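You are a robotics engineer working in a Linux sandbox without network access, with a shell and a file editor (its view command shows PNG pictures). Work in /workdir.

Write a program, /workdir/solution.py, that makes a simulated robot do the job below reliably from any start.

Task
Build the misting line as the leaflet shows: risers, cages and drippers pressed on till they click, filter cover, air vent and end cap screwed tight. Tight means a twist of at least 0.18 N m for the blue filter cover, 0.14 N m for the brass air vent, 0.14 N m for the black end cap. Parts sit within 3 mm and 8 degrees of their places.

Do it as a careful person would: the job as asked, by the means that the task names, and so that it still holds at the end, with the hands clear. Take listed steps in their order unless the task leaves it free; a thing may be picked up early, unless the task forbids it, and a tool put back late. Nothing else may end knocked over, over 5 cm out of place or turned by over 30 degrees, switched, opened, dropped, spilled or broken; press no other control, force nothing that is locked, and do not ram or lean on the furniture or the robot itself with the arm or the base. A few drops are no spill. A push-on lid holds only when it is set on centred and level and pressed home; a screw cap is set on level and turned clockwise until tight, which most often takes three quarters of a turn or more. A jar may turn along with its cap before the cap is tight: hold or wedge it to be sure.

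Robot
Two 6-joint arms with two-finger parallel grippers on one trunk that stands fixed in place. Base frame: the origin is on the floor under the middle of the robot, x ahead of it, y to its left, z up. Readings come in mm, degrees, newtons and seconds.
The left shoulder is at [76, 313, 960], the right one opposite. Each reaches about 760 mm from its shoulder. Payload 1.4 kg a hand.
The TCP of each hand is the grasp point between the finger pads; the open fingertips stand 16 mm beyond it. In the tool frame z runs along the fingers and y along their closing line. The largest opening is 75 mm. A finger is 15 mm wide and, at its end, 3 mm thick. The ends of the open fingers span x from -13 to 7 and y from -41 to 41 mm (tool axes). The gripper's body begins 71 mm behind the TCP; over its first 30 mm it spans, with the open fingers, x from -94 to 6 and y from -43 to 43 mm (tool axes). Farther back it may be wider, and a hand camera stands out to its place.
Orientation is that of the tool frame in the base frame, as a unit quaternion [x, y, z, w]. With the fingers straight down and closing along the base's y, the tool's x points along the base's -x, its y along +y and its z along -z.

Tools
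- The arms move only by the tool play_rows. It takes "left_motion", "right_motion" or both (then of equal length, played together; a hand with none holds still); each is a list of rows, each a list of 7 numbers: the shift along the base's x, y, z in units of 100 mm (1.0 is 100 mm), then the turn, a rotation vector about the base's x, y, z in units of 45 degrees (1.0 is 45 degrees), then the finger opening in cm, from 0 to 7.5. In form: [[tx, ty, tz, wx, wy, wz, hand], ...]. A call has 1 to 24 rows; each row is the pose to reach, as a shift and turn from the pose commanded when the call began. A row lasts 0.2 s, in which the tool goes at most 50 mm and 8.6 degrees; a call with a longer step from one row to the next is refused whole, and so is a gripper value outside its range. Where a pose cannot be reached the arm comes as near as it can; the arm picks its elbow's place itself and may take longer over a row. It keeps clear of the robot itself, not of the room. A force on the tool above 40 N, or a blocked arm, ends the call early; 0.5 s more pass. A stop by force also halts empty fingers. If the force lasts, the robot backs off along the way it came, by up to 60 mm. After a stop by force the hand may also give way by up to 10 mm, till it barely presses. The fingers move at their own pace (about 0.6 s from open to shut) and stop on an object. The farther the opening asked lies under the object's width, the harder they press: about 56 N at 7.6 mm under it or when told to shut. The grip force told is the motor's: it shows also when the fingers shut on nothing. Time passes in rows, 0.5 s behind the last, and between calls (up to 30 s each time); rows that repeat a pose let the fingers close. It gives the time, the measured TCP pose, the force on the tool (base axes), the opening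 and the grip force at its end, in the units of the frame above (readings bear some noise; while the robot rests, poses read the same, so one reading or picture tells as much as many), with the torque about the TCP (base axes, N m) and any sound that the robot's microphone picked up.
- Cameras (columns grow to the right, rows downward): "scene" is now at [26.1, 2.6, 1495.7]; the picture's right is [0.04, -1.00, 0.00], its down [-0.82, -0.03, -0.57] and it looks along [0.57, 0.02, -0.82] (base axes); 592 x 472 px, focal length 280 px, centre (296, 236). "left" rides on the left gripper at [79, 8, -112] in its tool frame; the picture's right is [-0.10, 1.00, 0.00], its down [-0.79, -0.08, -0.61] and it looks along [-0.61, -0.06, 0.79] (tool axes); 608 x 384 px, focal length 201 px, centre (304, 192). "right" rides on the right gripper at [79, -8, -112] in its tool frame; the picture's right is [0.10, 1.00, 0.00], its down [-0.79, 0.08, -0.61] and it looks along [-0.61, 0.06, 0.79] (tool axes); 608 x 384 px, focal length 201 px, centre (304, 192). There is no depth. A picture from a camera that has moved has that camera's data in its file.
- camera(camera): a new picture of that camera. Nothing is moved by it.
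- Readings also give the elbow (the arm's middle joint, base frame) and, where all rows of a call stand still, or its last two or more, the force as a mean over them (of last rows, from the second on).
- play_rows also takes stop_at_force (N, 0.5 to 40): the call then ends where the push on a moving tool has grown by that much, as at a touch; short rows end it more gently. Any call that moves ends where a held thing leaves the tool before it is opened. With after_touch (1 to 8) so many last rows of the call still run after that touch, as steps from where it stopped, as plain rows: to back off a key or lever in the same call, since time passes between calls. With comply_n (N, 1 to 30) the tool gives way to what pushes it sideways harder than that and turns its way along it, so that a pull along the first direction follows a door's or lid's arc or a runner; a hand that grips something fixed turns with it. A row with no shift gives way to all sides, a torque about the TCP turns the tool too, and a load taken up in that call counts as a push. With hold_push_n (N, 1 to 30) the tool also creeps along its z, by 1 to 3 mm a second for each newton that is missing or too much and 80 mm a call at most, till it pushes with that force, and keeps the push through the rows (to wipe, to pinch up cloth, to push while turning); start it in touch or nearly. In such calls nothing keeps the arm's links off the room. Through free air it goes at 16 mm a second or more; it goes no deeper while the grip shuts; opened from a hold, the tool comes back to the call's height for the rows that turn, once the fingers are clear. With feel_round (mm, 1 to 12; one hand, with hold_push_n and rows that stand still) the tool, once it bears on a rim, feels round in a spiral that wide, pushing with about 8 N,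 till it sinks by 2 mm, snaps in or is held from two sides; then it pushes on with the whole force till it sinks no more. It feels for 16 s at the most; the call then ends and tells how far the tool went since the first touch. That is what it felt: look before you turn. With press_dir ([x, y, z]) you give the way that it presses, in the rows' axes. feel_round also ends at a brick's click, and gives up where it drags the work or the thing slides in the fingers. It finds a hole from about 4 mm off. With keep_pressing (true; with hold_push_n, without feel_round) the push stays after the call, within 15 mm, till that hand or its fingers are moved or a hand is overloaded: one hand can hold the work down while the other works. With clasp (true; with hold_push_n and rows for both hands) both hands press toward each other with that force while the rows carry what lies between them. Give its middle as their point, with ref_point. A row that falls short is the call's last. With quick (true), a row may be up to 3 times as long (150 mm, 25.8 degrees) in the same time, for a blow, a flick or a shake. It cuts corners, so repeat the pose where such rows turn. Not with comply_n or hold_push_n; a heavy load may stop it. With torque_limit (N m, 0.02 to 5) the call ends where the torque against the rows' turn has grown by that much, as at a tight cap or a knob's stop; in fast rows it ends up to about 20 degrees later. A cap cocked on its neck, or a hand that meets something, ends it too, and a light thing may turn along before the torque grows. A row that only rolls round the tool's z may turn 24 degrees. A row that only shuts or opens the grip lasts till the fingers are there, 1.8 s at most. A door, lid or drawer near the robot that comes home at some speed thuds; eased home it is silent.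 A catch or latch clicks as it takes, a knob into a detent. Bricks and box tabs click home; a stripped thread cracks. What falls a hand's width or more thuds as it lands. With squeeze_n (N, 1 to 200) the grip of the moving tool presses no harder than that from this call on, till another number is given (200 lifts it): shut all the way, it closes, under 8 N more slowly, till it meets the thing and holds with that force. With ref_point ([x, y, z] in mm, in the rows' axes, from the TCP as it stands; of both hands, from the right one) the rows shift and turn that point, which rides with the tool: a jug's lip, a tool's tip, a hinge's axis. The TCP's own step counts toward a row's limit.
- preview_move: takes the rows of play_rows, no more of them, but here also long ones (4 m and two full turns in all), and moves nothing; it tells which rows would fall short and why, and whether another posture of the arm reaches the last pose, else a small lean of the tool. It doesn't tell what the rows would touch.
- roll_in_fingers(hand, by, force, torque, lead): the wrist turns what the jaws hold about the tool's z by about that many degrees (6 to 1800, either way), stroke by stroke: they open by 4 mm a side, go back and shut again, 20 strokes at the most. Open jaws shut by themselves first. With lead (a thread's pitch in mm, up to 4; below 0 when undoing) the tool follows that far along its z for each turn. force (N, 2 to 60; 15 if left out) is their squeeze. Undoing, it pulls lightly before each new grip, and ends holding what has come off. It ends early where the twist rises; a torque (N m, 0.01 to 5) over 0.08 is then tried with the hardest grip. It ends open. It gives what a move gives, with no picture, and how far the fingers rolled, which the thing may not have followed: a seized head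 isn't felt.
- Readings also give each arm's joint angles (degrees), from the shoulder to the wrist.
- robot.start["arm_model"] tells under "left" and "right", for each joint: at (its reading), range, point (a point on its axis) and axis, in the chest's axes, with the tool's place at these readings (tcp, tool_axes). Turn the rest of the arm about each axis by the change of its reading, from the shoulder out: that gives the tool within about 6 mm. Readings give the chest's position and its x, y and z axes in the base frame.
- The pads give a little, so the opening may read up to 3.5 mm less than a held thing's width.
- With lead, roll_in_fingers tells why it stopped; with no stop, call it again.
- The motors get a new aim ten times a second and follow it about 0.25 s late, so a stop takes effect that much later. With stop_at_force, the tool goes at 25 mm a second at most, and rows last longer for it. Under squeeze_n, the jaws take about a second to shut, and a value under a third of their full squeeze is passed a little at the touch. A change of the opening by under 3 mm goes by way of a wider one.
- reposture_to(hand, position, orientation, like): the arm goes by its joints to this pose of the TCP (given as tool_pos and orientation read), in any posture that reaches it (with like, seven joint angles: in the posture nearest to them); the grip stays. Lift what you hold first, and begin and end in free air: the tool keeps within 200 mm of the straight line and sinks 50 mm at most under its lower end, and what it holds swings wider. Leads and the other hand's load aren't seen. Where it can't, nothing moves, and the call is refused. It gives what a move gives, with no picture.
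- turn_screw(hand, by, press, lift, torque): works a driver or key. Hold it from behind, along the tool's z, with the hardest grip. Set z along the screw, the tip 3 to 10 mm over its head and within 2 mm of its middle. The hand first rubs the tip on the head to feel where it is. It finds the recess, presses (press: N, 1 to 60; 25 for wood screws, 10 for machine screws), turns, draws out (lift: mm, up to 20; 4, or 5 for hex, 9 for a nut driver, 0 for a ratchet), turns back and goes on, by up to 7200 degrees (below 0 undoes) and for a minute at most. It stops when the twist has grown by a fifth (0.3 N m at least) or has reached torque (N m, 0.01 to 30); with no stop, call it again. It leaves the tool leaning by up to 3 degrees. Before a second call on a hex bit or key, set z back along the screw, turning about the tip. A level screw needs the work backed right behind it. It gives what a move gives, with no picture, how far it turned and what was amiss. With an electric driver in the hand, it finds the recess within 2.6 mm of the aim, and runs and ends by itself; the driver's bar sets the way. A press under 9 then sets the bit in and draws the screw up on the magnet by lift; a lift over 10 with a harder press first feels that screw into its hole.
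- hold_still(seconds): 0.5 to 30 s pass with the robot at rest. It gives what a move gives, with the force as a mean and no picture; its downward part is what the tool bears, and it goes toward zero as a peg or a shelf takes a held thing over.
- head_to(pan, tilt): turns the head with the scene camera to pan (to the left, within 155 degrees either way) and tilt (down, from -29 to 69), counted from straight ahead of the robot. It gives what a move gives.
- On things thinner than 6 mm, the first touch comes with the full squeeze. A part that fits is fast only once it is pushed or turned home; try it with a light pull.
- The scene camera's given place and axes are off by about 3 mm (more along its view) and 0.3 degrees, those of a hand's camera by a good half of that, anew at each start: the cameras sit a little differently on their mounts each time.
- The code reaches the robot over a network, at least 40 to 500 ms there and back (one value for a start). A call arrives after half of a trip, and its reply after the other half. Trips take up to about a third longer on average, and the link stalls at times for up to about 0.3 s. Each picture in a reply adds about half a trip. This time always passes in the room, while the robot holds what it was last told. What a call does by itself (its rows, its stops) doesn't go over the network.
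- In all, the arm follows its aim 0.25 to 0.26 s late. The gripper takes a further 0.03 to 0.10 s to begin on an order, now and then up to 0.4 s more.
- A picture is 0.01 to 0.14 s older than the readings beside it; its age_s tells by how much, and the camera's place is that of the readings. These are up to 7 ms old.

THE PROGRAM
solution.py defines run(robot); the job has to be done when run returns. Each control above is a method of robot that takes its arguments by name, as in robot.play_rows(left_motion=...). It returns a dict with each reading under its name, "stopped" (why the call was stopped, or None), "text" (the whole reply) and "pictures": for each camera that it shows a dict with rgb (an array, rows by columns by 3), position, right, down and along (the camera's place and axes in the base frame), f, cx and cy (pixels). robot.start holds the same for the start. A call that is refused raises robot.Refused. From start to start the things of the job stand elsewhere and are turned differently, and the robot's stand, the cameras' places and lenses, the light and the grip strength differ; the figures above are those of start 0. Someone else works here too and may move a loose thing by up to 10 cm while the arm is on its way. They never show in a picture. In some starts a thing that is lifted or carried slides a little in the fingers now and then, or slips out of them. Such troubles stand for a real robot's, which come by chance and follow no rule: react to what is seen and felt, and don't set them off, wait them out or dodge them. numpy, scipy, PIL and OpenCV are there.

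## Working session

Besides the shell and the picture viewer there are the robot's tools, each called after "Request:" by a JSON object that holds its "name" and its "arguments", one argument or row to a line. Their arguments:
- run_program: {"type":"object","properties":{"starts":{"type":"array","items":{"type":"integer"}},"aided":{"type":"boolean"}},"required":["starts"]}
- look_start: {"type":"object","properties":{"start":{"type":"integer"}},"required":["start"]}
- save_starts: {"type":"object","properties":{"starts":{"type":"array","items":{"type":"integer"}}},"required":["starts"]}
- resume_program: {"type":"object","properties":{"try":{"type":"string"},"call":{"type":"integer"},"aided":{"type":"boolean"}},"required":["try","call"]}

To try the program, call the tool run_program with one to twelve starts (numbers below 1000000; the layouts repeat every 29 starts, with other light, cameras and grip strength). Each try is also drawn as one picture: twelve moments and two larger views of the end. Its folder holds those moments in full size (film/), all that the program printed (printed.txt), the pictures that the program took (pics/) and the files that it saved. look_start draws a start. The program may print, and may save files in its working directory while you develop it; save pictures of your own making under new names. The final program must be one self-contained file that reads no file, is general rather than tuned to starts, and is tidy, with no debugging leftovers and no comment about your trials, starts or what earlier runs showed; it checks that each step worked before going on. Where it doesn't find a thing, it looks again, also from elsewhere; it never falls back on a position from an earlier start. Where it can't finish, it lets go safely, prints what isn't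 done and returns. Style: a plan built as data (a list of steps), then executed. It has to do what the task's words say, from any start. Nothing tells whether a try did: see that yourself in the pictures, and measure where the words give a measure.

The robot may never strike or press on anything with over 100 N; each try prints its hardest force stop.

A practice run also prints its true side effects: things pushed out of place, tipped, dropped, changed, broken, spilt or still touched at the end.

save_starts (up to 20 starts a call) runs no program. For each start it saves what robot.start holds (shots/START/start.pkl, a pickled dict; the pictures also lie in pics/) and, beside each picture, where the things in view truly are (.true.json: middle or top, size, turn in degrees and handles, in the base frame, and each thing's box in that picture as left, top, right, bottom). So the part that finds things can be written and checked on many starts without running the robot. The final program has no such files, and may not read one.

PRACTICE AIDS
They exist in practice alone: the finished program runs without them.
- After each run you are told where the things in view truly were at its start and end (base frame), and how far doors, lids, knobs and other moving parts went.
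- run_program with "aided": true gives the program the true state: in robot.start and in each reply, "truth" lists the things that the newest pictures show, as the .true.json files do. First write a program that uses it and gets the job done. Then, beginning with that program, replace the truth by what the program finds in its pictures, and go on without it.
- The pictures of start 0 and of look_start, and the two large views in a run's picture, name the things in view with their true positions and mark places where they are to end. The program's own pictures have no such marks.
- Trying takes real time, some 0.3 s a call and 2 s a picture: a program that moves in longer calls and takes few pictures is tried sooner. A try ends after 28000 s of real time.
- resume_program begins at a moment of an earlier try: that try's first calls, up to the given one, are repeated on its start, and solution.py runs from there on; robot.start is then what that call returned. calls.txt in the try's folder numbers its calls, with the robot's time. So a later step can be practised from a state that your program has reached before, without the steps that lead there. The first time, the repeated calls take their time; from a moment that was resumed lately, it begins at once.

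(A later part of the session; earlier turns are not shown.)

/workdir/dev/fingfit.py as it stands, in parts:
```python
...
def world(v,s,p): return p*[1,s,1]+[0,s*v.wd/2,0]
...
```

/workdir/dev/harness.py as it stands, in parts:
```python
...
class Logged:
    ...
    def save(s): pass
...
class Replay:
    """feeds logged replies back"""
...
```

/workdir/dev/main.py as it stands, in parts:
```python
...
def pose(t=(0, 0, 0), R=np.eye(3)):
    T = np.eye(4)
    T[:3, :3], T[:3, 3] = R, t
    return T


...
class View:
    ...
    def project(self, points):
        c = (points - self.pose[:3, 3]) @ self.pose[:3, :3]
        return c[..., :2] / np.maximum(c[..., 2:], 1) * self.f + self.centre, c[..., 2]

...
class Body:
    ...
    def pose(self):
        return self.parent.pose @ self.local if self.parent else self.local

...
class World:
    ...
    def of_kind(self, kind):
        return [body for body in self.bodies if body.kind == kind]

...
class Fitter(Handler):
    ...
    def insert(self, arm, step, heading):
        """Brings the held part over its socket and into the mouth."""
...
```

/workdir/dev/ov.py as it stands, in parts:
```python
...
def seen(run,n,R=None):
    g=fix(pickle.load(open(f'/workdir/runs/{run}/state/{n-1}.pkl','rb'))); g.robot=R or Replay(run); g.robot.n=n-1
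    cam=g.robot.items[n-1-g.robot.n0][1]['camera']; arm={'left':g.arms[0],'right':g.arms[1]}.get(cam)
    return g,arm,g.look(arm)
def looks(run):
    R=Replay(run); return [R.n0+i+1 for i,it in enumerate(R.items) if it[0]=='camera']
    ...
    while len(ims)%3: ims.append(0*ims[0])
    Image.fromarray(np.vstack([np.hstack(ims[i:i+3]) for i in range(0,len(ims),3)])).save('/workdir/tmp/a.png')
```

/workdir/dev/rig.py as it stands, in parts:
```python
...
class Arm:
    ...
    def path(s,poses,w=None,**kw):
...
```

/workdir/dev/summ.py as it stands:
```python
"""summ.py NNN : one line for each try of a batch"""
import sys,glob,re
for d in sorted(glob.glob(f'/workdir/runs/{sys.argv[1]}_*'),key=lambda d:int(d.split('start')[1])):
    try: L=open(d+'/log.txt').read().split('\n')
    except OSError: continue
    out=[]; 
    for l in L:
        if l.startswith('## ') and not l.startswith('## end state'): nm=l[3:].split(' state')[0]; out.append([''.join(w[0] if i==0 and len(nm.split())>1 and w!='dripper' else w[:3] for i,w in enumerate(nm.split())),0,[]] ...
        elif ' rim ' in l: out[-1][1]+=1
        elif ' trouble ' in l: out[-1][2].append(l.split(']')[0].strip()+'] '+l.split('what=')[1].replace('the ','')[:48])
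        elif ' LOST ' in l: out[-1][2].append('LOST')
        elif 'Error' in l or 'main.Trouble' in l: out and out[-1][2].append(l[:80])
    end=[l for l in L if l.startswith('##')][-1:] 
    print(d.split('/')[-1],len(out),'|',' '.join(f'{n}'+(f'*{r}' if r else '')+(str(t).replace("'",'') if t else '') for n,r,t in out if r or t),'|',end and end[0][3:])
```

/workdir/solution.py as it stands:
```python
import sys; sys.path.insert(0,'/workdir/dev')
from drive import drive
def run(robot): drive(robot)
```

Request:
{"name": "run_program", "arguments": {
  "starts": [3022,3034,3017,3018,3020,3021,3023,3024,3026,3027,3029,3030]
}}

```text
start 3022: the program ran to its end; ended at 2091 s after 1030 calls; force stops 0; side effects: none; picture: runs/045_start3022/film.png
truly, at the start (base frame, mm): orange nozzle middle [490.0, -108.0, 768.0], turned -71.0 degrees; white spinner middle [445.0, 76.0, 745.0], turned -121.0 degrees; orange nozzle middle [504.0, -149.0, 768.0], turned -71.0 degrees; white spinner middle [405.0, 146.0, 745.0], turned -112.0 degrees; orange nozzle middle [518.0, -190.0, 768.0], turned -71.0 degrees; white spinner middle [463.0, 28.0, 745.0], turned -55.0 degrees; filter screen middle [525.0, 233.0, 775.0], turned -82.0 degrees; rubber seal middle [420.0, 232.0, 758.0], turned -93.0 degrees; green riser middle [537.0, 71.0, 790.0], turned -84.0 degrees; grey cage middle [430.0, -251.0, 761.0], turned -85.0 degrees; yellow riser middle [528.0, 161.0, 790.0], turned -84.0 degrees; grey cage middle [591.0, -237.0, 761.0], turned -92.0 degrees; blue riser middle [533.0, 116.0, 790.0], turned -84.0 degrees; grey cage middle [660.0, -304.0, 761.0], turned -71.0 degrees; red dripper middle [542.0, 26.0, 764.0], turned -84.0 degrees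; red dripper middle [546.0, -19.0, 764.0], turned -84.0 degrees
truly, at the end (base frame, mm): orange nozzle middle [625.0, 40.0, 881.0], turned -52.0 degrees; white spinner middle [626.0, -20.0, 892.0], turned -139.0 degrees; orange nozzle middle [626.0, 100.0, 881.0], turned -44.0 degrees; white spinner middle [625.0, 40.0, 892.0], turned -113.0 degrees; orange nozzle middle [625.0, -20.0, 881.0], turned -59.0 degrees; white spinner middle [626.0, 99.0, 892.0], turned -41.0 degrees; rubber seal middle [625.0, 230.0, 797.0], turned -89.0 degrees; green riser middle [625.0, 100.0, 833.0], turned -79.0 degrees; grey cage middle [625.0, 100.0, 888.0], turned -48.0 degrees; yellow riser middle [625.0, 40.0, 833.0], turned -94.0 degrees; grey cage middle [625.0, -20.0, 888.0], turned -73.0 degrees; blue riser middle [625.0, -20.0, 833.0], turned -101.0 degrees; grey cage middle [625.0, 40.0, 888.0], turned -41.0 degrees; red dripper middle [625.0, -115.0, 807.0], turned -154.0 degrees; red dripper middle [625.0, -73.0, 807.0], turned -92.0 degrees; blue filter cover middle [625.0, 230.0, 839.0], turned -142.0 degrees

start 3034: the program ran to its end; ended at 2185 s after 1083 calls; force stops 0; side effects: none; picture: runs/045_start3034/film.png
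truly, at the start (base frame, mm): orange nozzle middle [499.0, -85.0, 768.0], turned -57.0 degrees; white spinner middle [463.0, 79.0, 745.0], turned -59.0 degrees; orange nozzle middle [522.0, -121.0, 768.0], turned -57.0 degrees; white spinner middle [462.0, -17.0, 745.0], turned -108.0 degrees; orange nozzle middle [546.0, -157.0, 768.0], turned -57.0 degrees; white spinner middle [398.0, -16.0, 745.0], turned -111.0 degrees; filter screen middle [545.0, 369.0, 775.0], turned -58.0 degrees; rubber seal middle [519.0, 277.0, 758.0], turned -103.0 degrees; green riser middle [537.0, 100.0, 790.0], turned -100.0 degrees; grey cage middle [472.0, -257.0, 761.0], turned -51.0 degrees; yellow riser middle [552.0, 188.0, 790.0], turned -100.0 degrees; grey cage middle [585.0, -248.0, 761.0], turned -77.0 degrees; blue riser middle [545.0, 144.0, 790.0], turned -100.0 degrees; grey cage middle [672.0, -226.0, 761.0], turned -68.0 degrees; red dripper middle [530.0, 55.0, 764.0], turned -100.0 degrees; red dripper middle [522.0, 11.0, 764.0], turned -100.0 degrees
truly, at the end (base frame, mm): orange nozzle middle [625.0, 40.0, 881.0], turned -45.0 degrees; white spinner middle [625.0, 39.0, 892.0], turned -57.0 degrees; orange nozzle middle [625.0, 100.0, 881.0], turned -33.0 degrees; white spinner middle [626.0, -21.0, 892.0], turned -115.0 degrees; orange nozzle middle [626.0, -20.0, 881.0], turned -45.0 degrees; white spinner middle [625.0, 100.0, 892.0], turned -89.0 degrees; rubber seal middle [624.0, 230.0, 797.0], turned -107.0 degrees; green riser middle [625.0, 100.0, 833.0], turned -97.0 degrees; grey cage middle [625.0, 100.0, 888.0], turned -17.0 degrees; yellow riser middle [625.0, 40.0, 833.0], turned -112.0 degrees; grey cage middle [625.0, 40.0, 888.0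], turned -51.0 degrees; blue riser middle [625.0, -20.0, 833.0], turned -116.0 degrees; grey cage middle [625.0, -20.0, 888.0], turned -61.0 degrees; red dripper middle [625.0, -115.0, 807.0], turned -126.0 degrees; red dripper middle [625.0, -73.0, 807.0], turned -111.0 degrees; blue filter cover middle [625.0, 230.0, 839.0], turned -100.0 degrees

start 3017: the program ran to its end; ended at 1916 s after 1022 calls; force stops 0; side effects: none; picture: runs/045_start3017/film.png
truly, at the start (base frame, mm): orange nozzle middle [552.0, -110.0, 768.0], turned -116.0 degrees; white spinner middle [414.0, 91.0, 745.0], turned -78.0 degrees; orange nozzle middle [533.0, -148.0, 768.0], turned -116.0 degrees; white spinner middle [406.0, 160.0, 745.0], turned -116.0 degrees; orange nozzle middle [514.0, -187.0, 768.0], turned -116.0 degrees; white spinner middle [432.0, 12.0, 745.0], turned -95.0 degrees; filter screen middle [489.0, 341.0, 775.0], turned -86.0 degrees; rubber seal middle [513.0, 277.0, 758.0], turned -88.0 degrees; green riser middle [496.0, 82.0, 790.0], turned -99.0 degrees; grey cage middle [415.0, -183.0, 761.0], turned -106.0 degrees; yellow riser middle [509.0, 171.0, 790.0], turned -99.0 degrees; grey cage middle [599.0, -278.0, 761.0], turned -65.0 degrees; blue riser middle [502.0, 126.0, 790.0], turned -99.0 degrees; grey cage middle [711.0, -186.0, 761.0], turned -68.0 degrees; red dripper middle [489.0, 37.0, 764.0], turned -99.0 degrees; red dripper middle [482.0, -7.0, 764.0], turned -99.0 degrees
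truly, at the end (base frame, mm): orange nozzle middle [625.0, 100.0, 881.0], turned -97.0 degrees; white spinner middle [626.0, 39.0, 892.0], turned -72.0 degrees; orange nozzle middle [626.0, 39.0, 881.0], turned -98.0 degrees; white spinner middle [626.0, -21.0, 892.0], turned -143.0 degrees; orange nozzle middle [625.0, -20.0, 881.0], turned -104.0 degrees; white spinner middle [626.0, 99.0, 892.0], turned -77.0 degrees; rubber seal middle [626.0, 230.0, 797.0], turned -117.0 degrees; green riser middle [625.0, 100.0, 833.0], turned -93.0 degrees; grey cage middle [625.0, 100.0, 888.0], turned -71.0 degrees; yellow riser middle [625.0, 40.0, 833.0], turned -106.0 degrees; grey cage middle [625.0, 40.0, 888.0], turned -36.0 degrees; blue riser middle [625.0, -20.0, 833.0], turned -116.0 degrees; grey cage middle [625.0, -20.0, 888.0], turned -39.0 degrees; red dripper middle [625.0, -115.0, 807.0], turned -126.0 degrees; red dripper middle [625.0, -73.0, 807.0], turned -112.0 degrees; blue filter cover middle [625.0, 230.0, 839.0], turned -141.0 degrees

start 3018: the program ran to its end; ended at 2621 s after 1273 calls; force stops 4, the hardest at 40 N; side effects: none; picture: runs/045_start3018/film.png
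truly, at the start (base frame, mm): orange nozzle middle [503.0, -115.0, 768.0], turned -66.0 degrees; white spinner middle [416.0, 104.0, 745.0], turned -100.0 degrees; orange nozzle middle [520.0, -154.0, 768.0], turned -66.0 degrees; white spinner middle [417.0, 42.0, 745.0], turned -86.0 degrees; orange nozzle middle [537.0, -193.0, 768.0], turned -66.0 degrees; white spinner middle [482.0, -48.0, 745.0], turned -115.0 degrees; filter screen middle [551.0, 381.0, 775.0], turned -98.0 degrees; rubber seal middle [458.0, 277.0, 758.0], turned -130.0 degrees; green riser middle [507.0, 98.0, 790.0], turned -78.0 degrees; grey cage middle [400.0, -185.0, 761.0], turned -94.0 degrees; yellow riser middle [488.0, 186.0, 790.0], turned -78.0 degrees; grey cage middle [573.0, -298.0, 761.0], turned -58.0 degrees; blue riser middle [497.0, 142.0, 790.0], turned -78.0 degrees; grey cage middle [780.0, -278.0, 761.0], turned -100.0 degrees; red dripper middle [517.0, 54.0, 764.0], turned -78.0 degrees; red dripper middle [526.0, 10.0, 764.0], turned -78.0 degrees
truly, at the end (base frame, mm): orange nozzle middle [625.0, 100.0, 881.0], turned -43.0 degrees; white spinner middle [626.0, 40.0, 892.0], turned -96.0 degrees; orange nozzle middle [625.0, 40.0, 881.0], turned -45.0 degrees; white spinner middle [626.0, 99.0, 892.0], turned -70.0 degrees; orange nozzle middle [625.0, -20.0, 881.0], turned -52.0 degrees; white spinner middle [625.0, -21.0, 892.0], turned -118.0 degrees; rubber seal middle [625.0, 230.0, 797.0], turned -133.0 degrees; green riser middle [625.0, 100.0, 833.0], turned -73.0 degrees; grey cage middle [625.0, 100.0, 888.0], turned -58.0 degrees; yellow riser middle [625.0, 40.0, 833.0], turned -88.0 degrees; grey cage middle [625.0, 40.0, 888.0], turned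 -27.0 degrees; blue riser middle [625.0, -20.0, 833.0], turned -98.0 degrees; grey cage middle [780.0, -278.0, 761.0], turned -100.0 degrees; red dripper middle [625.0, -115.0, 807.0], turned -111.0 degrees; red dripper middle [625.0, -73.0, 807.0], turned -89.0 degrees; blue filter cover middle [625.0, 230.0, 839.0], turned -78.0 degrees
vent: the vent has slipped out
vent: the vent has slipped out
blue spinner: out of reach
blue cage: no cage is in sight
blue cage: no cage is in sight
blue cage: no cage is in sight
blue cage: the right arm was stopped: stopped in row 1 (right hand): the arm was blocked; the commanded pose is now the measured one
blue cage: the right arm was stopped: stopped in row 2 (right hand): the force on the tool passed its limit at 40 N (the readings are from after the stop); the commanded pose is now the measured one
blue cage: the right arm was stopped: stopped in row 17 (right hand): the arm was blocked; the commanded pose is now the measured one
blue cage: the right arm was stopped: stopped in row 2 (right hand): the force on the tool passed its limit at 40 N (the readings are from after the stop); the commanded pose is now the measured one
blue cage: the right arm was stopped: stopped in row 8 (right hand): the force on the tool passed its limit at 40 N (the readings are from after the stop); the commanded pose is now the measured one
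blue cage: the right arm was stopped: stopped in row 4 (right hand): the force on the tool passed its limit at 40 N (the readings are from after the stop); the commanded pose is now the measured one
NOT DONE blue cage

start 3020: the program ran to its end; ended at 2124 s after 1074 calls; force stops 0; side effects: none; picture: runs/045_start3020/film.png
truly, at the start (base frame, mm): orange nozzle middle [509.0, -102.0, 768.0], turned -98.0 degrees; white spinner middle [450.0, 137.0, 745.0], turned -96.0 degrees; orange nozzle middle [503.0, -145.0, 768.0], turned -98.0 degrees; white spinner middle [439.0, 43.0, 745.0], turned -66.0 degrees; orange nozzle middle [496.0, -188.0, 768.0], turned -98.0 degrees; white spinner middle [450.0, -17.0, 745.0], turned -79.0 degrees; filter screen middle [570.0, 262.0, 775.0], turned -77.0 degrees; rubber seal middle [505.0, 277.0, 758.0], turned -95.0 degrees; green riser middle [499.0, 100.0, 790.0], turned -90.0 degrees; grey cage middle [403.0, -243.0, 761.0], turned -95.0 degrees; yellow riser middle [500.0, 190.0, 790.0], turned -90.0 degrees; grey cage middle [455.0, -270.0, 761.0], turned -130.0 degrees; blue riser middle [499.0, 145.0, 790.0], turned -90.0 degrees; grey cage middle [784.0, -182.0, 761.0], turned -62.0 degrees; red dripper middle [499.0, 55.0, 764.0], turned -90.0 degrees; red dripper middle [499.0, 10.0, 764.0], turned -90.0 degrees
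truly, at the end (base frame, mm): orange nozzle middle [626.0, 40.0, 881.0], turned -83.0 degrees; white spinner middle [626.0, 40.0, 892.0], turned -98.0 degrees; orange nozzle middle [625.0, 100.0, 881.0], turned -73.0 degrees; white spinner middle [626.0, -20.0, 892.0], turned -81.0 degrees; orange nozzle middle [625.0, -20.0, 881.0], turned -86.0 degrees; white spinner middle [626.0, 100.0, 892.0], turned -58.0 degrees; rubber seal middle [625.0, 230.0, 797.0], turned -98.0 degrees; green riser middle [625.0, 100.0, 833.0], turned -85.0 degrees; grey cage middle [625.0, 100.0, 888.0], turned -55.0 degrees; yellow riser middle [625.0, 40.0, 833.0], turned -101.0 degrees; grey cage middle [625.0, 40.0, 888.0], turned -102.0 degrees; blue riser middle [625.0, -20.0, 833.0], turned -109.0 degrees; grey cage middle [625.0, -20.0, 888.0], turned -52.0 degrees; red dripper middle [625.0, -115.0, 807.0], turned -124.0 degrees; red dripper middle [625.0, -73.0, 807.0], turned -104.0 degrees; blue filter cover middle [625.0, 230.0, 839.0], turned -101.0 degrees

start 3021: the program ran to its end; ended at 2048 s after 1067 calls; force stops 0; side effects: none; picture: runs/045_start3021/film.png
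truly, at the start (base frame, mm): orange nozzle middle [487.0, -127.0, 768.0], turned -91.0 degrees; white spinner middle [389.0, 110.0, 745.0], turned -88.0 degrees; orange nozzle middle [487.0, -170.0, 768.0], turned -91.0 degrees; white spinner middle [446.0, 127.0, 745.0], turned -79.0 degrees; orange nozzle middle [486.0, -213.0, 768.0], turned -91.0 degrees; white spinner middle [390.0, -23.0, 745.0], turned -65.0 degrees; filter screen middle [551.0, 232.0, 775.0], turned -95.0 degrees; rubber seal middle [459.0, 283.0, 758.0], turned -91.0 degrees; green riser middle [522.0, 72.0, 790.0], turned -94.0 degrees; grey cage middle [454.0, -273.0, 761.0], turned -106.0 degrees; yellow riser middle [527.0, 162.0, 790.0], turned -94.0 degrees; grey cage middle [520.0, -301.0, 761.0], turned -79.0 degrees; blue riser middle [525.0, 117.0, 790.0], turned -94.0 degrees; grey cage middle [694.0, -177.0, 761.0], turned -117.0 degrees; red dripper middle [519.0, 27.0, 764.0], turned -94.0 degrees; red dripper middle [516.0, -18.0, 764.0], turned -94.0 degrees
truly, at the end (base frame, mm): orange nozzle middle [626.0, 40.0, 881.0], turned -74.0 degrees; white spinner middle [626.0, 40.0, 892.0], turned -83.0 degrees; orange nozzle middle [626.0, 100.0, 881.0], turned -63.0 degrees; white spinner middle [626.0, -20.0, 892.0], turned -100.0 degrees; orange nozzle middle [626.0, -20.0, 881.0], turned -75.0 degrees; white spinner middle [626.0, 99.0, 892.0], turned -40.0 degrees; rubber seal middle [624.0, 230.0, 797.0], turned -95.0 degrees; green riser middle [625.0, 100.0, 833.0], turned -88.0 degrees; grey cage middle [625.0, 100.0, 888.0], turned -71.0 degrees; yellow riser middle [625.0, 40.0, 833.0], turned -102.0 degrees; grey cage middle [625.0, 40.0, 888.0], turned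 -48.0 degrees; blue riser middle [625.0, -20.0, 833.0], turned -110.0 degrees; grey cage middle [625.0, -20.0, 888.0], turned -97.0 degrees; red dripper middle [625.0, -115.0, 807.0], turned -124.0 degrees; red dripper middle [625.0, -73.0, 807.0], turned -103.0 degrees; blue filter cover middle [625.0, 230.0, 839.0], turned -80.0 degrees

start 3023: the program ran to its end; ended at 2012 s after 968 calls; force stops 0; side effects: none; picture: runs/045_start3023/film.png
truly, at the start (base frame, mm): orange nozzle middle [501.0, -75.0, 768.0], turned -82.0 degrees; white spinner middle [426.0, 103.0, 745.0], turned -91.0 degrees; orange nozzle middle [507.0, -118.0, 768.0], turned -82.0 degrees; white spinner middle [392.0, 51.0, 745.0], turned -71.0 degrees; orange nozzle middle [513.0, -160.0, 768.0], turned -82.0 degrees; white spinner middle [412.0, -3.0, 745.0], turned -88.0 degrees; filter screen middle [559.0, 320.0, 775.0], turned -91.0 degrees; rubber seal middle [421.0, 250.0, 758.0], turned -83.0 degrees; green riser middle [527.0, 96.0, 790.0], turned -81.0 degrees; grey cage middle [474.0, -242.0, 761.0], turned -119.0 degrees; yellow riser middle [514.0, 185.0, 790.0], turned -81.0 degrees; grey cage middle [558.0, -272.0, 761.0], turned -88.0 degrees; blue riser middle [521.0, 141.0, 790.0], turned -81.0 degrees; grey cage middle [656.0, -234.0, 761.0], turned -114.0 degrees; red dripper middle [534.0, 52.0, 764.0], turned -81.0 degrees; red dripper middle [541.0, 7.0, 764.0], turned -81.0 degrees
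truly, at the end (base frame, mm): orange nozzle middle [626.0, -20.0, 881.0], turned -83.0 degrees; white spinner middle [626.0, -20.0, 892.0], turned -113.0 degrees; orange nozzle middle [626.0, 100.0, 881.0], turned -61.0 degrees; white spinner middle [626.0, 40.0, 892.0], turned -59.0 degrees; orange nozzle middle [625.0, 40.0, 881.0], turned -60.0 degrees; white spinner middle [626.0, 100.0, 892.0], turned -67.0 degrees; rubber seal middle [625.0, 230.0, 797.0], turned -82.0 degrees; green riser middle [625.0, 100.0, 833.0], turned -79.0 degrees; grey cage middle [625.0, 100.0, 888.0], turned -86.0 degrees; yellow riser middle [625.0, 40.0, 833.0], turned -94.0 degrees; grey cage middle [625.0, 40.0, 888.0], turned -60.0 degrees; blue riser middle [625.0, -20.0, 833.0], turned -100.0 degrees; grey cage middle [625.0, -20.0, 888.0], turned -94.0 degrees; red dripper middle [625.0, -115.0, 807.0], turned -111.0 degrees; red dripper middle [625.0, -73.0, 807.0], turned -92.0 degrees; blue filter cover middle [625.0, 230.0, 839.0], turned -116.0 degrees

start 3024: the program ran to its end; ended at 2313 s after 1091 calls; force stops 0; side effects: none; picture: runs/045_start3024/film.png
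truly, at the start (base frame, mm): orange nozzle middle [488.0, -52.0, 768.0], turned -92.0 degrees; white spinner middle [430.0, 136.0, 745.0], turned -75.0 degrees; orange nozzle middle [487.0, -95.0, 768.0], turned -92.0 degrees; white spinner middle [390.0, 21.0, 745.0], turned -81.0 degrees; orange nozzle middle [485.0, -138.0, 768.0], turned -92.0 degrees; white spinner middle [423.0, 174.0, 745.0], turned -106.0 degrees; filter screen middle [488.0, 338.0, 775.0], turned -119.0 degrees; rubber seal middle [398.0, 240.0, 758.0], turned -87.0 degrees; green riser middle [499.0, 118.0, 790.0], turned -100.0 degrees; grey cage middle [505.0, -202.0, 761.0], turned -71.0 degrees; yellow riser middle [514.0, 207.0, 790.0], turned -100.0 degrees; grey cage middle [588.0, -202.0, 761.0], turned -80.0 degrees; blue riser middle [507.0, 163.0, 790.0], turned -100.0 degrees; grey cage middle [677.0, -253.0, 761.0], turned -105.0 degrees; red dripper middle [491.0, 74.0, 764.0], turned -100.0 degrees; red dripper middle [484.0, 30.0, 764.0], turned -100.0 degrees
truly, at the end (base frame, mm): orange nozzle middle [625.0, 29.0, 881.0], turned -77.0 degrees; white spinner middle [626.0, 90.0, 892.0], turned -71.0 degrees; orange nozzle middle [625.0, 90.0, 881.0], turned -73.0 degrees; white spinner middle [625.0, 149.0, 892.0], turned -55.0 degrees; orange nozzle middle [626.0, 150.0, 881.0], turned -59.0 degrees; white spinner middle [625.0, 29.0, 892.0], turned -108.0 degrees; rubber seal middle [625.0, 280.0, 797.0], turned -79.0 degrees; green riser middle [625.0, 150.0, 833.0], turned -93.0 degrees; grey cage middle [625.0, 150.0, 888.0], turned -36.0 degrees; yellow riser middle [625.0, 90.0, 833.0], turned -108.0 degrees; grey cage middle [625.0, 90.0, 888.0],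 turned -56.0 degrees; blue riser middle [625.0, 30.0, 833.0], turned -108.0 degrees; grey cage middle [625.0, 30.0, 888.0], turned -79.0 degrees; red dripper middle [625.0, -65.0, 807.0], turned -131.0 degrees; red dripper middle [625.0, -23.0, 807.0], turned -112.0 degrees; blue filter cover middle [625.0, 280.0, 839.0], turned -93.0 degrees
blue spinner: the spinner doesn't go in

start 3026: the program ran to its end; ended at 2116 s after 1042 calls; force stops 0; side effects: none; picture: runs/045_start3026/film.png
truly, at the start (base frame, mm): orange nozzle middle [511.0, -115.0, 768.0], turned -92.0 degrees; white spinner middle [463.0, 10.0, 745.0], turned -51.0 degrees; orange nozzle middle [510.0, -158.0, 768.0], turned -92.0 degrees; white spinner middle [473.0, 80.0, 745.0], turned -72.0 degrees; orange nozzle middle [508.0, -201.0, 768.0], turned -92.0 degrees; white spinner middle [419.0, -58.0, 745.0], turned -119.0 degrees; filter screen middle [545.0, 329.0, 775.0], turned -64.0 degrees; rubber seal middle [435.0, 250.0, 758.0], turned -95.0 degrees; green riser middle [537.0, 95.0, 790.0], turned -96.0 degrees; grey cage middle [415.0, -184.0, 761.0], turned -84.0 degrees; yellow riser middle [546.0, 185.0, 790.0], turned -96.0 degrees; grey cage middle [570.0, -309.0, 761.0], turned -60.0 degrees; blue riser middle [541.0, 140.0, 790.0], turned -96.0 degrees; grey cage middle [744.0, -267.0, 761.0], turned -56.0 degrees; red dripper middle [532.0, 50.0, 764.0], turned -96.0 degrees; red dripper middle [528.0, 5.0, 764.0], turned -96.0 degrees
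truly, at the end (base frame, mm): orange nozzle middle [625.0, 100.0, 881.0], turned -69.0 degrees; white spinner middle [626.0, 40.0, 892.0], turned -40.0 degrees; orange nozzle middle [625.0, 40.0, 881.0], turned -71.0 degrees; white spinner middle [625.0, -20.0, 892.0], turned -87.0 degrees; orange nozzle middle [625.0, -20.0, 881.0], turned -77.0 degrees; white spinner middle [626.0, 99.0, 892.0], turned -92.0 degrees; rubber seal middle [624.0, 230.0, 797.0], turned -94.0 degrees; green riser middle [625.0, 100.0, 833.0], turned -93.0 degrees; grey cage middle [625.0, 100.0, 888.0], turned -50.0 degrees; yellow riser middle [625.0, 40.0, 833.0], turned -107.0 degrees; grey cage middle [625.0, 40.0, 888.0], turned -28.0 degrees; blue riser middle [625.0, -20.0, 833.0], turned -111.0 degrees; grey cage middle [625.0, -20.0, 888.0], turned -32.0 degrees; red dripper middle [625.0, -115.0, 807.0], turned -120.0 degrees; red dripper middle [625.0, -73.0, 807.0], turned -106.0 degrees; blue filter cover middle [625.0, 230.0, 839.0], turned -124.0 degrees

start 3027: the program ran to its end; ended at 2131 s after 1025 calls; force stops 0; side effects: none; picture: runs/045_start3027/film.png
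truly, at the start (base frame, mm): orange nozzle middle [488.0, -83.0, 768.0], turned -77.0 degrees; white spinner middle [393.0, 13.0, 745.0], turned -80.0 degrees; orange nozzle middle [498.0, -125.0, 768.0], turned -77.0 degrees; white spinner middle [436.0, 88.0, 745.0], turned -58.0 degrees; orange nozzle middle [508.0, -166.0, 768.0], turned -77.0 degrees; white spinner middle [428.0, -29.0, 745.0], turned -65.0 degrees; filter screen middle [533.0, 218.0, 775.0], turned -128.0 degrees; rubber seal middle [414.0, 201.0, 758.0], turned -102.0 degrees; green riser middle [522.0, 70.0, 790.0], turned -70.0 degrees; grey cage middle [497.0, -290.0, 761.0], turned -126.0 degrees; yellow riser middle [491.0, 154.0, 790.0], turned -70.0 degrees; grey cage middle [581.0, -264.0, 761.0], turned -63.0 degrees; blue riser middle [507.0, 112.0, 790.0], turned -70.0 degrees; grey cage middle [766.0, -244.0, 761.0], turned -126.0 degrees; red dripper middle [538.0, 28.0, 764.0], turned -70.0 degrees; red dripper middle [554.0, -14.0, 764.0], turned -70.0 degrees
truly, at the end (base frame, mm): orange nozzle middle [626.0, 40.0, 881.0], turned -60.0 degrees; white spinner middle [626.0, 40.0, 892.0], turned -63.0 degrees; orange nozzle middle [626.0, 100.0, 881.0], turned -49.0 degrees; orange nozzle middle [626.0, -20.0, 881.0], turned -67.0 degrees; white spinner middle [626.0, 99.0, 892.0], turned -41.0 degrees; rubber seal middle [624.0, 230.0, 797.0], turned -93.0 degrees; green riser middle [625.0, 100.0, 833.0], turned -64.0 degrees; grey cage middle [625.0, 100.0, 888.0], turned -90.0 degrees; yellow riser middle [625.0, 40.0, 833.0], turned -76.0 degrees; grey cage middle [625.0, 40.0, 888.0], turned -36.0 degrees; blue riser middle [625.0, -20.0, 833.0], turned -85.0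 degrees; grey cage middle [625.0, -20.0, 888.0], turned -103.0 degrees; red dripper middle [625.0, -115.0, 807.0], turned -142.0 degrees; red dripper middle [625.0, -73.0, 807.0], turned -79.0 degrees; blue filter cover middle [625.0, 230.0, 839.0], turned -79.0 degrees; brass air vent middle [625.0, 158.0, 814.0], turned -70.0 degrees

start 3029: the program ran to its end; ended at 2258 s after 1222 calls; force stops 0; side effects: none; picture: runs/045_start3029/film.png
truly, at the start (base frame, mm): orange nozzle middle [497.0, -86.0, 768.0], turned -56.0 degrees; white spinner middle [380.0, 65.0, 745.0], turned -73.0 degrees; orange nozzle middle [521.0, -122.0, 768.0], turned -56.0 degrees; white spinner middle [430.0, 102.0, 745.0], turned -86.0 degrees; orange nozzle middle [545.0, -158.0, 768.0], turned -56.0 degrees; white spinner middle [428.0, -29.0, 745.0], turned -69.0 degrees; filter screen middle [534.0, 362.0, 775.0], turned -89.0 degrees; rubber seal middle [486.0, 278.0, 758.0], turned -83.0 degrees; green riser middle [503.0, 85.0, 790.0], turned -104.0 degrees; grey cage middle [503.0, -288.0, 761.0], turned -82.0 degrees; yellow riser middle [524.0, 172.0, 790.0], turned -104.0 degrees; grey cage middle [722.0, -277.0, 761.0], turned -125.0 degrees; blue riser middle [514.0, 129.0, 790.0], turned -104.0 degrees; grey cage middle [579.0, -229.0, 761.0], turned -89.0 degrees; red dripper middle [492.0, 41.0, 764.0], turned -104.0 degrees; red dripper middle [481.0, -2.0, 764.0], turned -104.0 degrees
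truly, at the end (base frame, mm): orange nozzle middle [625.0, 100.0, 881.0], turned -37.0 degrees; white spinner middle [625.0, 100.0, 892.0], turned -56.0 degrees; orange nozzle middle [626.0, 40.0, 881.0], turned -37.0 degrees; orange nozzle middle [625.0, -20.0, 881.0], turned -47.0 degrees; white spinner middle [626.0, 40.0, 892.0], turned -54.0 degrees; rubber seal middle [624.0, 230.0, 797.0], turned -87.0 degrees; green riser middle [625.0, 100.0, 833.0], turned -98.0 degrees; grey cage middle [625.0, 100.0, 888.0], turned -47.0 degrees; yellow riser middle [625.0, 40.0, 833.0], turned -114.0 degrees; grey cage middle [625.0, 40.0, 888.0], turned -95.0 degrees; blue riser middle [625.0, -20.0, 833.0], turned -120.0 degrees; grey cage middle [625.0, -20.0, 888.0], turned -71.0 degrees; red dripper middle [625.0, -115.0, 807.0], turned -137.0 degrees; red dripper middle [625.0, -73.0, 807.0], turned -117.0 degrees; blue filter cover middle [625.0, 230.0, 839.0], turned -148.0 degrees; brass air vent middle [625.0, 158.0, 814.0], turned -72.0 degrees
seal: the seal doesn't go in

start 3030: the program ran to its end; ended at 1954 s after 967 calls; force stops 0; side effects: none; picture: runs/045_start3030/film.png
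truly, at the start (base frame, mm): orange nozzle middle [502.0, -125.0, 768.0], turned -58.0 degrees; white spinner middle [446.0, 89.0, 745.0], turned -88.0 degrees; orange nozzle middle [525.0, -161.0, 768.0], turned -58.0 degrees; white spinner middle [408.0, 37.0, 745.0], turned -121.0 degrees; orange nozzle middle [548.0, -198.0, 768.0], turned -58.0 degrees; white spinner middle [423.0, -7.0, 745.0], turned -74.0 degrees; filter screen middle [463.0, 361.0, 775.0], turned -108.0 degrees; green riser middle [517.0, 72.0, 790.0], turned -97.0 degrees; grey cage middle [432.0, -268.0, 761.0], turned -120.0 degrees; yellow riser middle [527.0, 161.0, 790.0], turned -97.0 degrees; grey cage middle [558.0, -292.0, 761.0], turned -62.0 degrees; blue riser middle [522.0, 116.0, 790.0], turned -97.0 degrees; grey cage middle [613.0, -274.0, 761.0], turned -69.0 degrees; red dripper middle [512.0, 27.0, 764.0], turned -97.0 degrees; red dripper middle [506.0, -18.0, 764.0], turned -97.0 degrees; blue filter cover middle [761.0, 298.0, 779.0], turned -98.0 degrees
truly, at the end (base frame, mm): orange nozzle middle [626.0, 100.0, 881.0], turned -33.0 degrees; white spinner middle [626.0, -20.0, 892.0], turned -107.0 degrees; orange nozzle middle [625.0, 40.0, 881.0], turned -36.0 degrees; white spinner middle [625.0, 41.0, 892.0], turned -108.0 degrees; orange nozzle middle [626.0, -20.0, 881.0], turned -42.0 degrees; white spinner middle [626.0, 99.0, 892.0], turned -55.0 degrees; rubber seal middle [625.0, 229.0, 797.0], turned -125.0 degrees; green riser middle [625.0, 100.0, 833.0], turned -90.0 degrees; grey cage middle [625.0, 100.0, 888.0], turned -82.0 degrees; yellow riser middle [625.0, 40.0, 833.0], turned -105.0 degrees; grey cage middle [625.0, 40.0, 888.0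], turned -32.0 degrees; blue riser middle [625.0, -20.0, 833.0], turned -112.0 degrees; grey cage middle [625.0, -20.0, 888.0], turned -46.0 degrees; red dripper middle [625.0, -115.0, 807.0], turned -122.0 degrees; red dripper middle [625.0, -73.0, 807.0], turned -106.0 degrees; blue filter cover middle [625.0, 230.0, 839.0], turned -77.0 degrees
cover: the cover isn't where it was
cover: the cover isn't where it was
```

```bash
cd /workdir; cp tmp/final_v3.py solution.py; cd dev; python3 summ.py 045; L=../runs/045_start3018/log.txt; head -3 $L | cut -c1-200; grep -n -E "trouble|LOST|examine|verify|^## " $L | cut -c1-190 | tail -50
```

```text
045_start3017 19 | cov*1 ynoz*1 ycag*2 | end state 1022 t=1915.9 real=1657 cpu=99
045_start3018 19 | cov*1 ven[[367] vent has slipped out, LOST, [394] vent has slipped out, LOST] gnoz*1 bspi[[943] out of reach] gcag*1 ycag*1 bcag[[1096] no cage is in sight heard=snap, [1145] no cage is in sight heard=snap, [1175] no cage is in sight heard=snap, [1198] right arm was stopped: stopped in row 1 (right h, [1219] right arm was stopped: stopped in row 2 (right h, [1229] right arm was stopped: stopped in row 17 (right , [1245] right arm was stopped: stopped in row 2 (right h, [1255] right arm was stopped: stopped in row 8 (right h, [1272] right arm was stopped: stopped in row 4 (right h] | end state 1273 t=2621.2 real=2297 cpu=246
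045_start3020 19 | sea*5 cov*1 bris*1 ycag*2 bcag*2 | end state 1074 t=2124.3 real=1868 cpu=99
045_start3021 19 | sea*3 cov*1 bnoz*1 gcag*9 | end state 1067 t=2047.7 real=1752 cpu=103
045_start3022 19 | sea*9 cov*1 gcag*3 ycag*2 | end state 1030 t=2091.2 real=1868 cpu=103
045_start3023 19 | cov*1 gcag*1 ycag*1 | end state 968 t=2011.7 real=1730 cpu=103
045_start3024 19 | cov*2 gnoz*1 bspi*16["[912] spinner doesnt go in"] gcag*1 ycag*1 bcag*1 | end state 1091 t=2312.8 real=2025 cpu=104
045_start3026 19 | sea*4 ycag*8 bcag*4 | end state 1042 t=2116.2 real=1907 cpu=101
045_start3027 19 | sea*6 cov*1 bris*1 gcag*3 ycag*1 | end state 1025 t=2131.2 real=1819 cpu=101
045_start3029 19 | sea*14["[153] seal doesnt go in"] cov*7 gcag*1 ycag*2 bcag*1 | end state 1222 t=2257.8 real=1972 cpu=101
045_start3030 19 | cov["[77] cover isnt where it was", "[80] cover isnt where it was"] gcag*1 ycag*1 | end state 967 t=1954.0 real=1695 cpu=102
045_start3034 19 | cov*3 ecap*1 ynoz*1 yspi*7 gcag*1 bcag*1 | end state 1083 t=2184.6 real=1889 cpu=102
  [17] survey missing=['cage']
## seal state 17 t=44.3 real=57 cpu=15
  [17] way arm=left cost=0.00 angles=[35.0 -3.9 -7.5] sign=0.57
2:## seal state 17 t=44.3 real=57 cpu=15
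14:## screen state 47 t=93.3 real=98 cpu=18
26:## cover state 76 t=135.1 real=133 cpu=20
56:## end cap state 211 t=479.6 real=425 cpu=29
88:## vent state 353 t=836.2 real=703 cpu=40
94:  [367] trouble step=vent what=the vent has slipped out
95:  [367] LOST part=vent:0.66 at=[391.4 153.0 759.2]
96:  [378] examine spot=[386.6 153.3 752.0] views=3 found=True fit=[0.44 0.82 1.6] foot=[387.5 154.5 739.6] axis=[0 -0.01 1.0]
97:  [384] verify scores=[0.82 0.83 0.8] foot=[387.0 154.6 740.7] axis=[0.01 -0.01 1.0]
103:  [394] trouble step=vent what=the vent has slipped out
104:  [394] LOST part=vent:0.72 at=[385.1 155.3 761.6]
105:  [405] examine spot=[378.5 157.2 752.0] views=3 found=True fit=[0.44 0.82 1.7] foot=[380.1 157.4 739.4] axis=[0.01 -0 1.0]
106:  [411] verify scores=[0.84 0.84 0.83] foot=[379.5 157.5 740.6] axis=[0.01 -0 1.0]
146:## dripper 1 state 576 t=1386.1 real=1247 cpu=89
158:## dripper 2 state 613 t=1448.0 real=1300 cpu=93
170:## green riser state 644 t=1498.1 real=1343 cpu=98
183:## yellow riser state 672 t=1544.2 real=1383 cpu=101
195:## blue riser state 702 t=1589.9 real=1427 cpu=104
207:## green nozzle state 736 t=1647.6 real=1475 cpu=107
220:## yellow nozzle state 777 t=1716.3 real=1527 cpu=112
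232:## blue nozzle state 808 t=1765.0 real=1568 cpu=116
244:## green spinner state 841 t=1818.9 real=1612 cpu=120
256:## yellow spinner state 874 t=1872.7 real=1655 cpu=123
268:## blue spinner state 907 t=1922.5 real=1701 cpu=128
280:  [943] trouble step=blue spinner what=out of reach
292:## green cage state 986 t=2043.6 real=1806 cpu=137
305:## yellow cage state 1025 t=2110.0 real=1863 cpu=139
318:## blue cage state 1066 t=2177.8 real=1931 cpu=143
319:  [1096] trouble step=blue cage what=no cage is in sight heard=snap
320:  [1104] examine spot=[772.2 -279.5 760.9] views=3 found=False fit=[0.59 1.9 0.25]
321:  [1111] examine spot=[811.4 -291.3 752.0] views=2 found=False fit=[0.06 0.95 0.13]
322:  [1117] examine spot=[622.5 -452.7 752.0] views=3 found=False fit=[-0.14 0.96 -0.25]
323:  [1145] trouble step=blue cage what=no cage is in sight heard=snap
324:  [1175] trouble step=blue cage what=no cage is in sight heard=snap
325:  [1183] examine spot=[808.5 -305.7 752.0] views=3 found=False fit=[0 0 0]
326:  [1189] examine spot=[772.2 -279.5 760.9] views=3 found=False fit=[0.01 1.7 0.02]
327:  [1198] trouble step=blue cage what=the right arm was stopped: stopped in row 1 (right hand): the arm was blocked; the commanded pose is now the measured one heard=snap
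328:  [1205] examine spot=[808.8 -298.4 752.0] views=2 found=False fit=[0.27 1.7 0.56]
329:  [1211] examine spot=[772.2 -279.5 760.9] views=3 found=False fit=[0.57 1.9 0.26]
330:  [1219] trouble step=blue cage what=the right arm was stopped: stopped in row 2 (right hand): the force on the tool passed its limit at 40 N (the readings are from after the stop); the 
331:  [1228] examine spot=[756.5 -288.1 752.0] views=3 found=False fit=[-0.01 1.1 -0.01]
332:  [1228] examine spot=[804.5 -288.1 752.0] views=0 found=False
333:  [1229] trouble step=blue cage what=the right arm was stopped: stopped in row 17 (right hand): the arm was blocked; the commanded pose is now the measured one heard=snap
334:  [1237] examine spot=[614.6 -460.6 752.0] views=3 found=True fit=[0.51 1.9 0.79] foot=[626.6 -453.7 750.1] axis=[-0.76 0.21 0.61]
335:  [1245] trouble step=blue cage what=the right arm was stopped: stopped in row 2 (right hand): the force on the tool passed its limit at 40 N (the readings are from after the stop); the 
336:  [1255] trouble step=blue cage what=the right arm was stopped: stopped in row 8 (right hand): the force on the tool passed its limit at 40 N (the readings are from after the stop); the 
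337:  [1264] examine spot=[772.2 -279.5 760.9] views=3 found=False fit=[0.37 0.25 0.02]
338:  [1272] trouble step=blue cage what=the right arm was stopped: stopped in row 4 (right hand): the force on the tool passed its limit at 40 N (the readings are from after the stop); the 
339:## end state 1273 t=2621.2 real=2297 cpu=246
```

```bash
cd /workdir/dev; sed -n 106,310p src/4_world.py
```

```text
class World:
    """Everything the program believes, and the Kalman filter that corrects it."""

    def __init__(self):
        self.cov, self.members, self.arms = np.zeros((0, 0)), [], []
        self.rng = np.random.default_rng(0)
        self.bodies = [Body(self, kind) for kind in ["manifold", "leaflet", *PACKED, *LOOSE]]
        self.line, self.range = self.bodies[0], 220
        for holder, parts in PACKED.items():
            for kind, x, z in parts:
                part = Body(self, kind)
                part.home = (self.of_kind(holder)[0], pose((x, 0, z)))
                part.put(*part.home, IN_HOLE)
                self.bodies.append(part)

    def enrol(self, member, count):
        self.members.append(member)
        self.cov = np.pad(self.cov, (0, count))
        return slice(len(self.cov) - count, len(self.cov))

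    def of_kind(self, kind):
        return [body for body in self.bodies if body.kind == kind]

    def nudge(self, step):
        for member in self.members:
            member.nudge(step[member.slot])

    def solids(self):
        """The bodies that have a pose, and their solids followed by those of the arms."""
        bodies = [arm.fingers for arm in self.arms] + [body for body in self.bodies if body.known]
        return bodies, [body.solid() for body in bodies] + [solid for arm in self.arms for solid in arm.solids()]

    def sights(self, view):
        """Each body that the view should show, its outline, and how the states move it before the camera."""
        bodies, solids = self.solids()
        own, camera = view.camera.parent, view.camera.jacobian()
        numbers = [i for i, body in enumerate(bodies)
                   if body.kind != "fingers" or body.parent is own and not own.load]
        seen = [(bodies[i], line) for i, line in zip(numbers, outlines(view, solids, numbers)) if line]
        seen.sort(key=lambda pair: (pair[0].kind != "fingers", pair[0].kind == "leaflet", pair[0] is not self.line,
                                    -len(pair[1].uv)))
        return [(body, line, adjoint(inverse(body.pose)) @ (body.jacobian() - camera)) for body, line in seen]

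    def align(self, view):
        """A first correction of an unsure camera, from all that stands on the table together."""
        lines = [(body, line) for body, line, _ in self.sights(view)
                 if body.kind != "leaflet" and body.parent not in self.arms]
        if lines:
            whole = joined(lines, self.line.pose)
            H = adjoint(inverse(self.line.pose)) @ (self.line.jacobian() - view.camera.jacobian())
            cov = H @ self.cov @ H.T
            doubt = np.sqrt(np.median(np.einsum("nki,ij,nkj->n", whole.slope, cov, whole.slope)))
            if doubt > 2:
                twist = view.search(whole, cov, self.rng, 2500 if doubt > 5 else 600)
                return self.cov @ H.T @ np.linalg.solve(cov + 1e-9 * np.eye(6), twist)
        return np.zeros(len(self.cov))

    def observe(self, view):
        """Corrects the model by one picture, and scores every body that it should show."""
        total = self.align(view) if self.line.known else np.zeros(len(self.cov))
        self.nudge(total)
        for _ in range(3):
            view.pose = view.camera.pose
            step, cov, shift = -total, self.cov.copy(), 0
            for body in self.bodies:
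                body.score = None
            for body, line, H in self.sights(view):
                mean, doubt = H @ step, H @ cov @ H.T
                fit = view.fit(line, doubt + np.outer(mean, mean), self.rng)
                if body.slack.any() and fit.score < 0.8:
                    wide = doubt + np.outer(mean, mean) + body.slack
                    jump = view.fit(line, wide, self.rng)
                    odds = jump.twist @ np.linalg.solve(wide + 1e-6 * np.eye(6), jump.twist)
                    if jump.score - 0.015 * odds > max(fit.score + 0.1, 0.52):
                        fit, doubt = jump, doubt + body.slack
                        cov[body.slot, body.slot] += body.slack
                        body.jumps += 1  # DEV
                if fit.score < 0.4:
                    body.score = fit.score if contrast(line).sum() > 600 else None
                    continue
                body.score = fit.score
                pull, gain = fit.pull - fit.info @ mean, np.linalg.inv(np.eye(6) + fit.info @ doubt)
                gain = cov @ H.T @ gain
                step = step + gain @ pull
                cov -= gain @ fit.info @ H @ cov
                shift = max(shift, np.abs(line.slope @ fit.twist).mean())
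            self.nudge(step)
            total += step
            if shift < 0.8:
                break
        self.cov, view.pose, view.solids = (cov + cov.T) / 2, view.camera.pose, self.solids()[1]
        for body in self.bodies:
            if body.score is not None and not self.line.missed():
                body.misses = body.misses + 1 if body.missed() else 0

    def proposals(self, view, body):
        """The best few free places on the table where the picture has the colours of the body."""
        painted = np.zeros_like(view.rgb) + np.float32(TABLE_TOP)
        for pieces, T in self.solids()[1]:
            for piece in pieces:
                uv, ahead = view.project(carry(T, piece.corners))
                if (ahead > 5).sum() > 2:
                    hull = cv2.convexHull(np.clip(uv[ahead > 5], -9000, 9000).round().astype(np.int32))
                    cv2.fillConvexPoly(painted, hull, VAGUE if piece.tone == PAPER else piece.tone)
        corners = body.corners(np.eye(4))
        size, middle = np.ptp(corners, axis=0).max(), (corners.min(0) + corners.max(0)) / 2
        stride, centre = 1 if size < 100 else 2, [550, 0, TABLE]
        grid, maps, found = WORK_AREA[::stride, ::stride], {}, []
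        floor = carry(inverse(view.pose), np.dstack([grid, 0 * grid[..., 0] + TABLE])).astype(np.float32)
        allowed = np.ones(grid.shape[:2], bool)
        if self.line.known and body.kind != "leaflet":
            place = carry(inverse(self.line.pose), np.dstack([grid, 0 * allowed]))
            allowed = (np.abs(place[..., 0] - 200) < self.range + 180) & (place[..., 1] < self.range)
        for spot in body.not_at:
            allowed &= np.linalg.norm(grid - spot, axis=2) > 12
        for R in (rot(UP * yaw * DEG) for yaw in YAWS.get(body.kind, [0])):
            lift = UP * -(corners @ R.T)[:, 2].min() - (R @ middle) * [1, 1, 0]
            score = np.zeros(grid.shape[:2], np.float32)
            for point, colour, weight in self.sample(body, pose(lift + centre, R), view.pose[:3, 3]):
                if colour not in maps:
                    free = np.nan_to_num(1 - resemblance(painted, colour) / 0.87)
                    maps[colour] = (resemblance(view.rgb, colour) * free + 0.15 * (1 - free)).astype(np.float32)
                c = floor + np.float32((point - centre) @ view.pose[:3, :3])
                uv = c[..., :2] / np.maximum(c[..., 2:], 1) * np.float32(view.f) + np.float32(view.centre)
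                score += weight * cv2.remap(maps[colour], uv, None, cv2.INTER_LINEAR)
            score -= 0.7 * cv2.GaussianBlur(score, (0, 0), min(size, 90) / 3 / stride)
            peaks = (score == cv2.dilate(score, np.ones((9, 9)))) & (score > 0.12) & allowed
            found += [(s, pose(lift + [*xy, TABLE], R)) for s, xy in zip(score[peaks], grid[peaks])]
        found.sort(key=lambda pair: -pair[0])
        inside = middle + (corners[::3] - middle) * 0.7
        free = ((s, T) for s, T in found if self.room(carry(T, inside), floor=False).min() > -2
                and (body.kind not in PACKED or view.shows(carry(T, corners))))
        return list(itertools.islice(free, 6))

    def sample(self, body, T, eye):
        """Some points of the body and its parts that the eye sees, with their colours and weights."""
        solids, points, tones = [(member.pieces, T @ local) for member, local in body.family()], [], []
        pieces = [(number, piece, at) for number, (pieces, at) in enumerate(solids) for piece in pieces]
        for number, piece, at in pieces:
            mix = self.rng.dirichlet([0.6 / len(piece.corners) ** 0.5] * len(piece.corners), 150)
            rays = unit(carry(at, mix @ piece.corners) - eye)
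            depth, who, rgb = cast([solids[number]], eye, rays)
            own = (who == 0) & (np.abs(np.log(rgb / piece.tone)).max(1) < 0.3)
            points += list((eye + rays * depth[:, None])[own][:max(36 // len(pieces), 2)])
            tones += [piece.tone] * (len(points) - len(tones))
        return [(point, tone, 1 / tones.count(tone) / len(set(tones))) for point, tone in zip(points, tones)]

    def trial(self, view, body, doubt):
        """Moves a body, with the parts in it, onto the nearest outline that fits. Gives the score."""
        members, score = [member for member, _ in body.family()], 0
        for _ in range(2):
            bodies, solids = self.solids()
            lines = outlines(view, solids, [bodies.index(member) for member in members])
            if any(lines):
                whole = joined([pair for pair in zip(members, lines) if pair[1]], body.pose)
                fit = view.fit(whole, doubt, self.rng, 0.85)
                body.nudge(fit.twist)
                score = fit.score
        return score

    def find_at_home(self, view, part):
        """Tells whether a missing part is in its holder."""
        if part.home and part.home[0].known:
            part.put(*part.home, IN_HOLE)
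            part.sure = self.trial(view, part, 2 * IN_HOLE) > 0.55
            if not part.sure:
                part.lose()
        return part.known

    def find(self, view, body):
        """Looks for one upright body, whose place isn't sure, all over a picture. Tells whether it was found."""
        before, body.parent, body.local = (body.parent, body.local), None, None
        best = (0.9 if body.kind in YAWS else 1.22 if view.camera.parent else 1.12, None)
        for colour, body.local in self.proposals(view, body):
            score = self.trial(view, body, STANDING * (9 if body.kind == "leaflet" else 1.7))
            if score > 0.5 and score + colour > best[0]:
                best = (score + colour, body.local)
        body.parent, body.local = before
        if best[1] is not None and not (body.known and np.linalg.norm(gap(body.pose, best[1])[:3]) < 5):
            body.put(None, best[1], STANDING, STANDING * (body is not self.line))
        body.sure = best[1] is not None and (body.kind in YAWS or view.camera.parent is not None)
        body.best = best[0]  # DEV
        return best[1] is not None

    def could_rest(self, part, T):
        """Whether a part at that pose stands, lies, or has something to lean on."""
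        return not 0.3 < abs(T[2, 2]) < 0.95 or self.room(part.corners(T), [part], floor=False).min() < 15

    def room(self, points, ignore=(), floor=True):
        """Each point's distance, up to 30, from the table and from all bodies but the ignored ones."""
        least = np.minimum(points[:, 2] - TABLE, 30) if floor else np.full(len(points), 30.0)
        low, high = points.min(0), points.max(0)
        for body in self.bodies:
            if body.known and body not in ignore:
                T = body.pose
                for piece in body.pieces:
                    middle, reach = carry(T, piece.middle), (piece.size + 30) ** 2
                    if ((middle - np.clip(middle, low, high)) ** 2).sum() < reach:
                        near = np.flatnonzero(((points - middle) ** 2).sum(1) < reach)
                        if len(near):
                            least[near] = np.minimum(least[near], piece.distance(carry(inverse(T), points[near])))
        return least
```

```bash
cd /workdir/dev; cat > ../tmp/cagev.py <<'P'
import sys; sys.path.insert(0,'/workdir/dev')
from ov import *
run=sys.argv[1]; pt=np.array([float(x) for x in sys.argv[2].split(',')]); lo,hi=int(sys.argv[3]),int(sys.argv[4])
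R=Replay(run); ims=[]
for n in [n for n in looks(run) if n<20 or lo<=n<=hi]:
    try: g,arm,v=seen(run,n,R)
    except Exception as e: print(n,e); continue
    uv,z=v.project(pt[None]); uv=uv[0]; z=float(z[0])
    if z<30 or not(0<uv[0]<v.corner[0] and 0<uv[1]<v.corner[1]): continue
    if arm and arm.side=='left': continue
    h=70*v.f/z; s=130/2/h*1.4; sg=-1 if arm else 1; size=182
    o=cv2.warpAffine(np.clip(v.rgb,0,255).astype(np.uint8),np.array([[sg*s,0,size/2-sg*s*uv[0]],[0,sg*s,size/2-sg*s*uv[1]]]),(size,size),flags=cv2.INTER_CUBIC)
    cv2.putText(o,f'{n} {z:.0f}',(3,14),0,.5,(255,255,0)); ims.append(o)
    c=[b for b in g.world.of_kind('cage')]
    print(n,'right' if arm else 'scene',[(b.known and b.pose[:2,3].round().tolist(),b.sure,b.misses,b.score and round(b.score,2)) for b in c if not b.fitted])
while len(ims)%7: ims.append(0*ims[0])
Image.fromarray(np.vstack([np.hstack(ims[i:i+7]) for i in range(0,len(ims),7)])).save('/workdir/tmp/a.png')
P
python3 ../tmp/cagev.py 045_start3018 780,-278,761 1060 1104
```

```text
4 scene [(False, True, 0, None), (False, True, 0, None), (False, True, 0, None)]
13 right [([394.0, -189.0], True, 0, None), ([566.0, -302.0], True, 0, 0.67), (False, False, 1, None)]
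15 right [([394.0, -189.0], True, 0, None), ([567.0, -302.0], True, 0, 0.64), (False, False, 1, None)]
1069 scene [(False, False, 1, None)]
1071 scene [(False, False, 1, None)]
1073 scene [(False, False, 1, None)]
1088 right [(False, False, 1, None)]
1090 right [(False, False, 1, None)]
1094 right [(False, False, 1, None)]
1096 right [(False, False, 1, None)]
1098 right [(False, False, 1, None)]
1100 right [(False, False, 1, None)]
1102 right [(False, False, 1, None)]
1104 right [(False, False, 1, None)]
```

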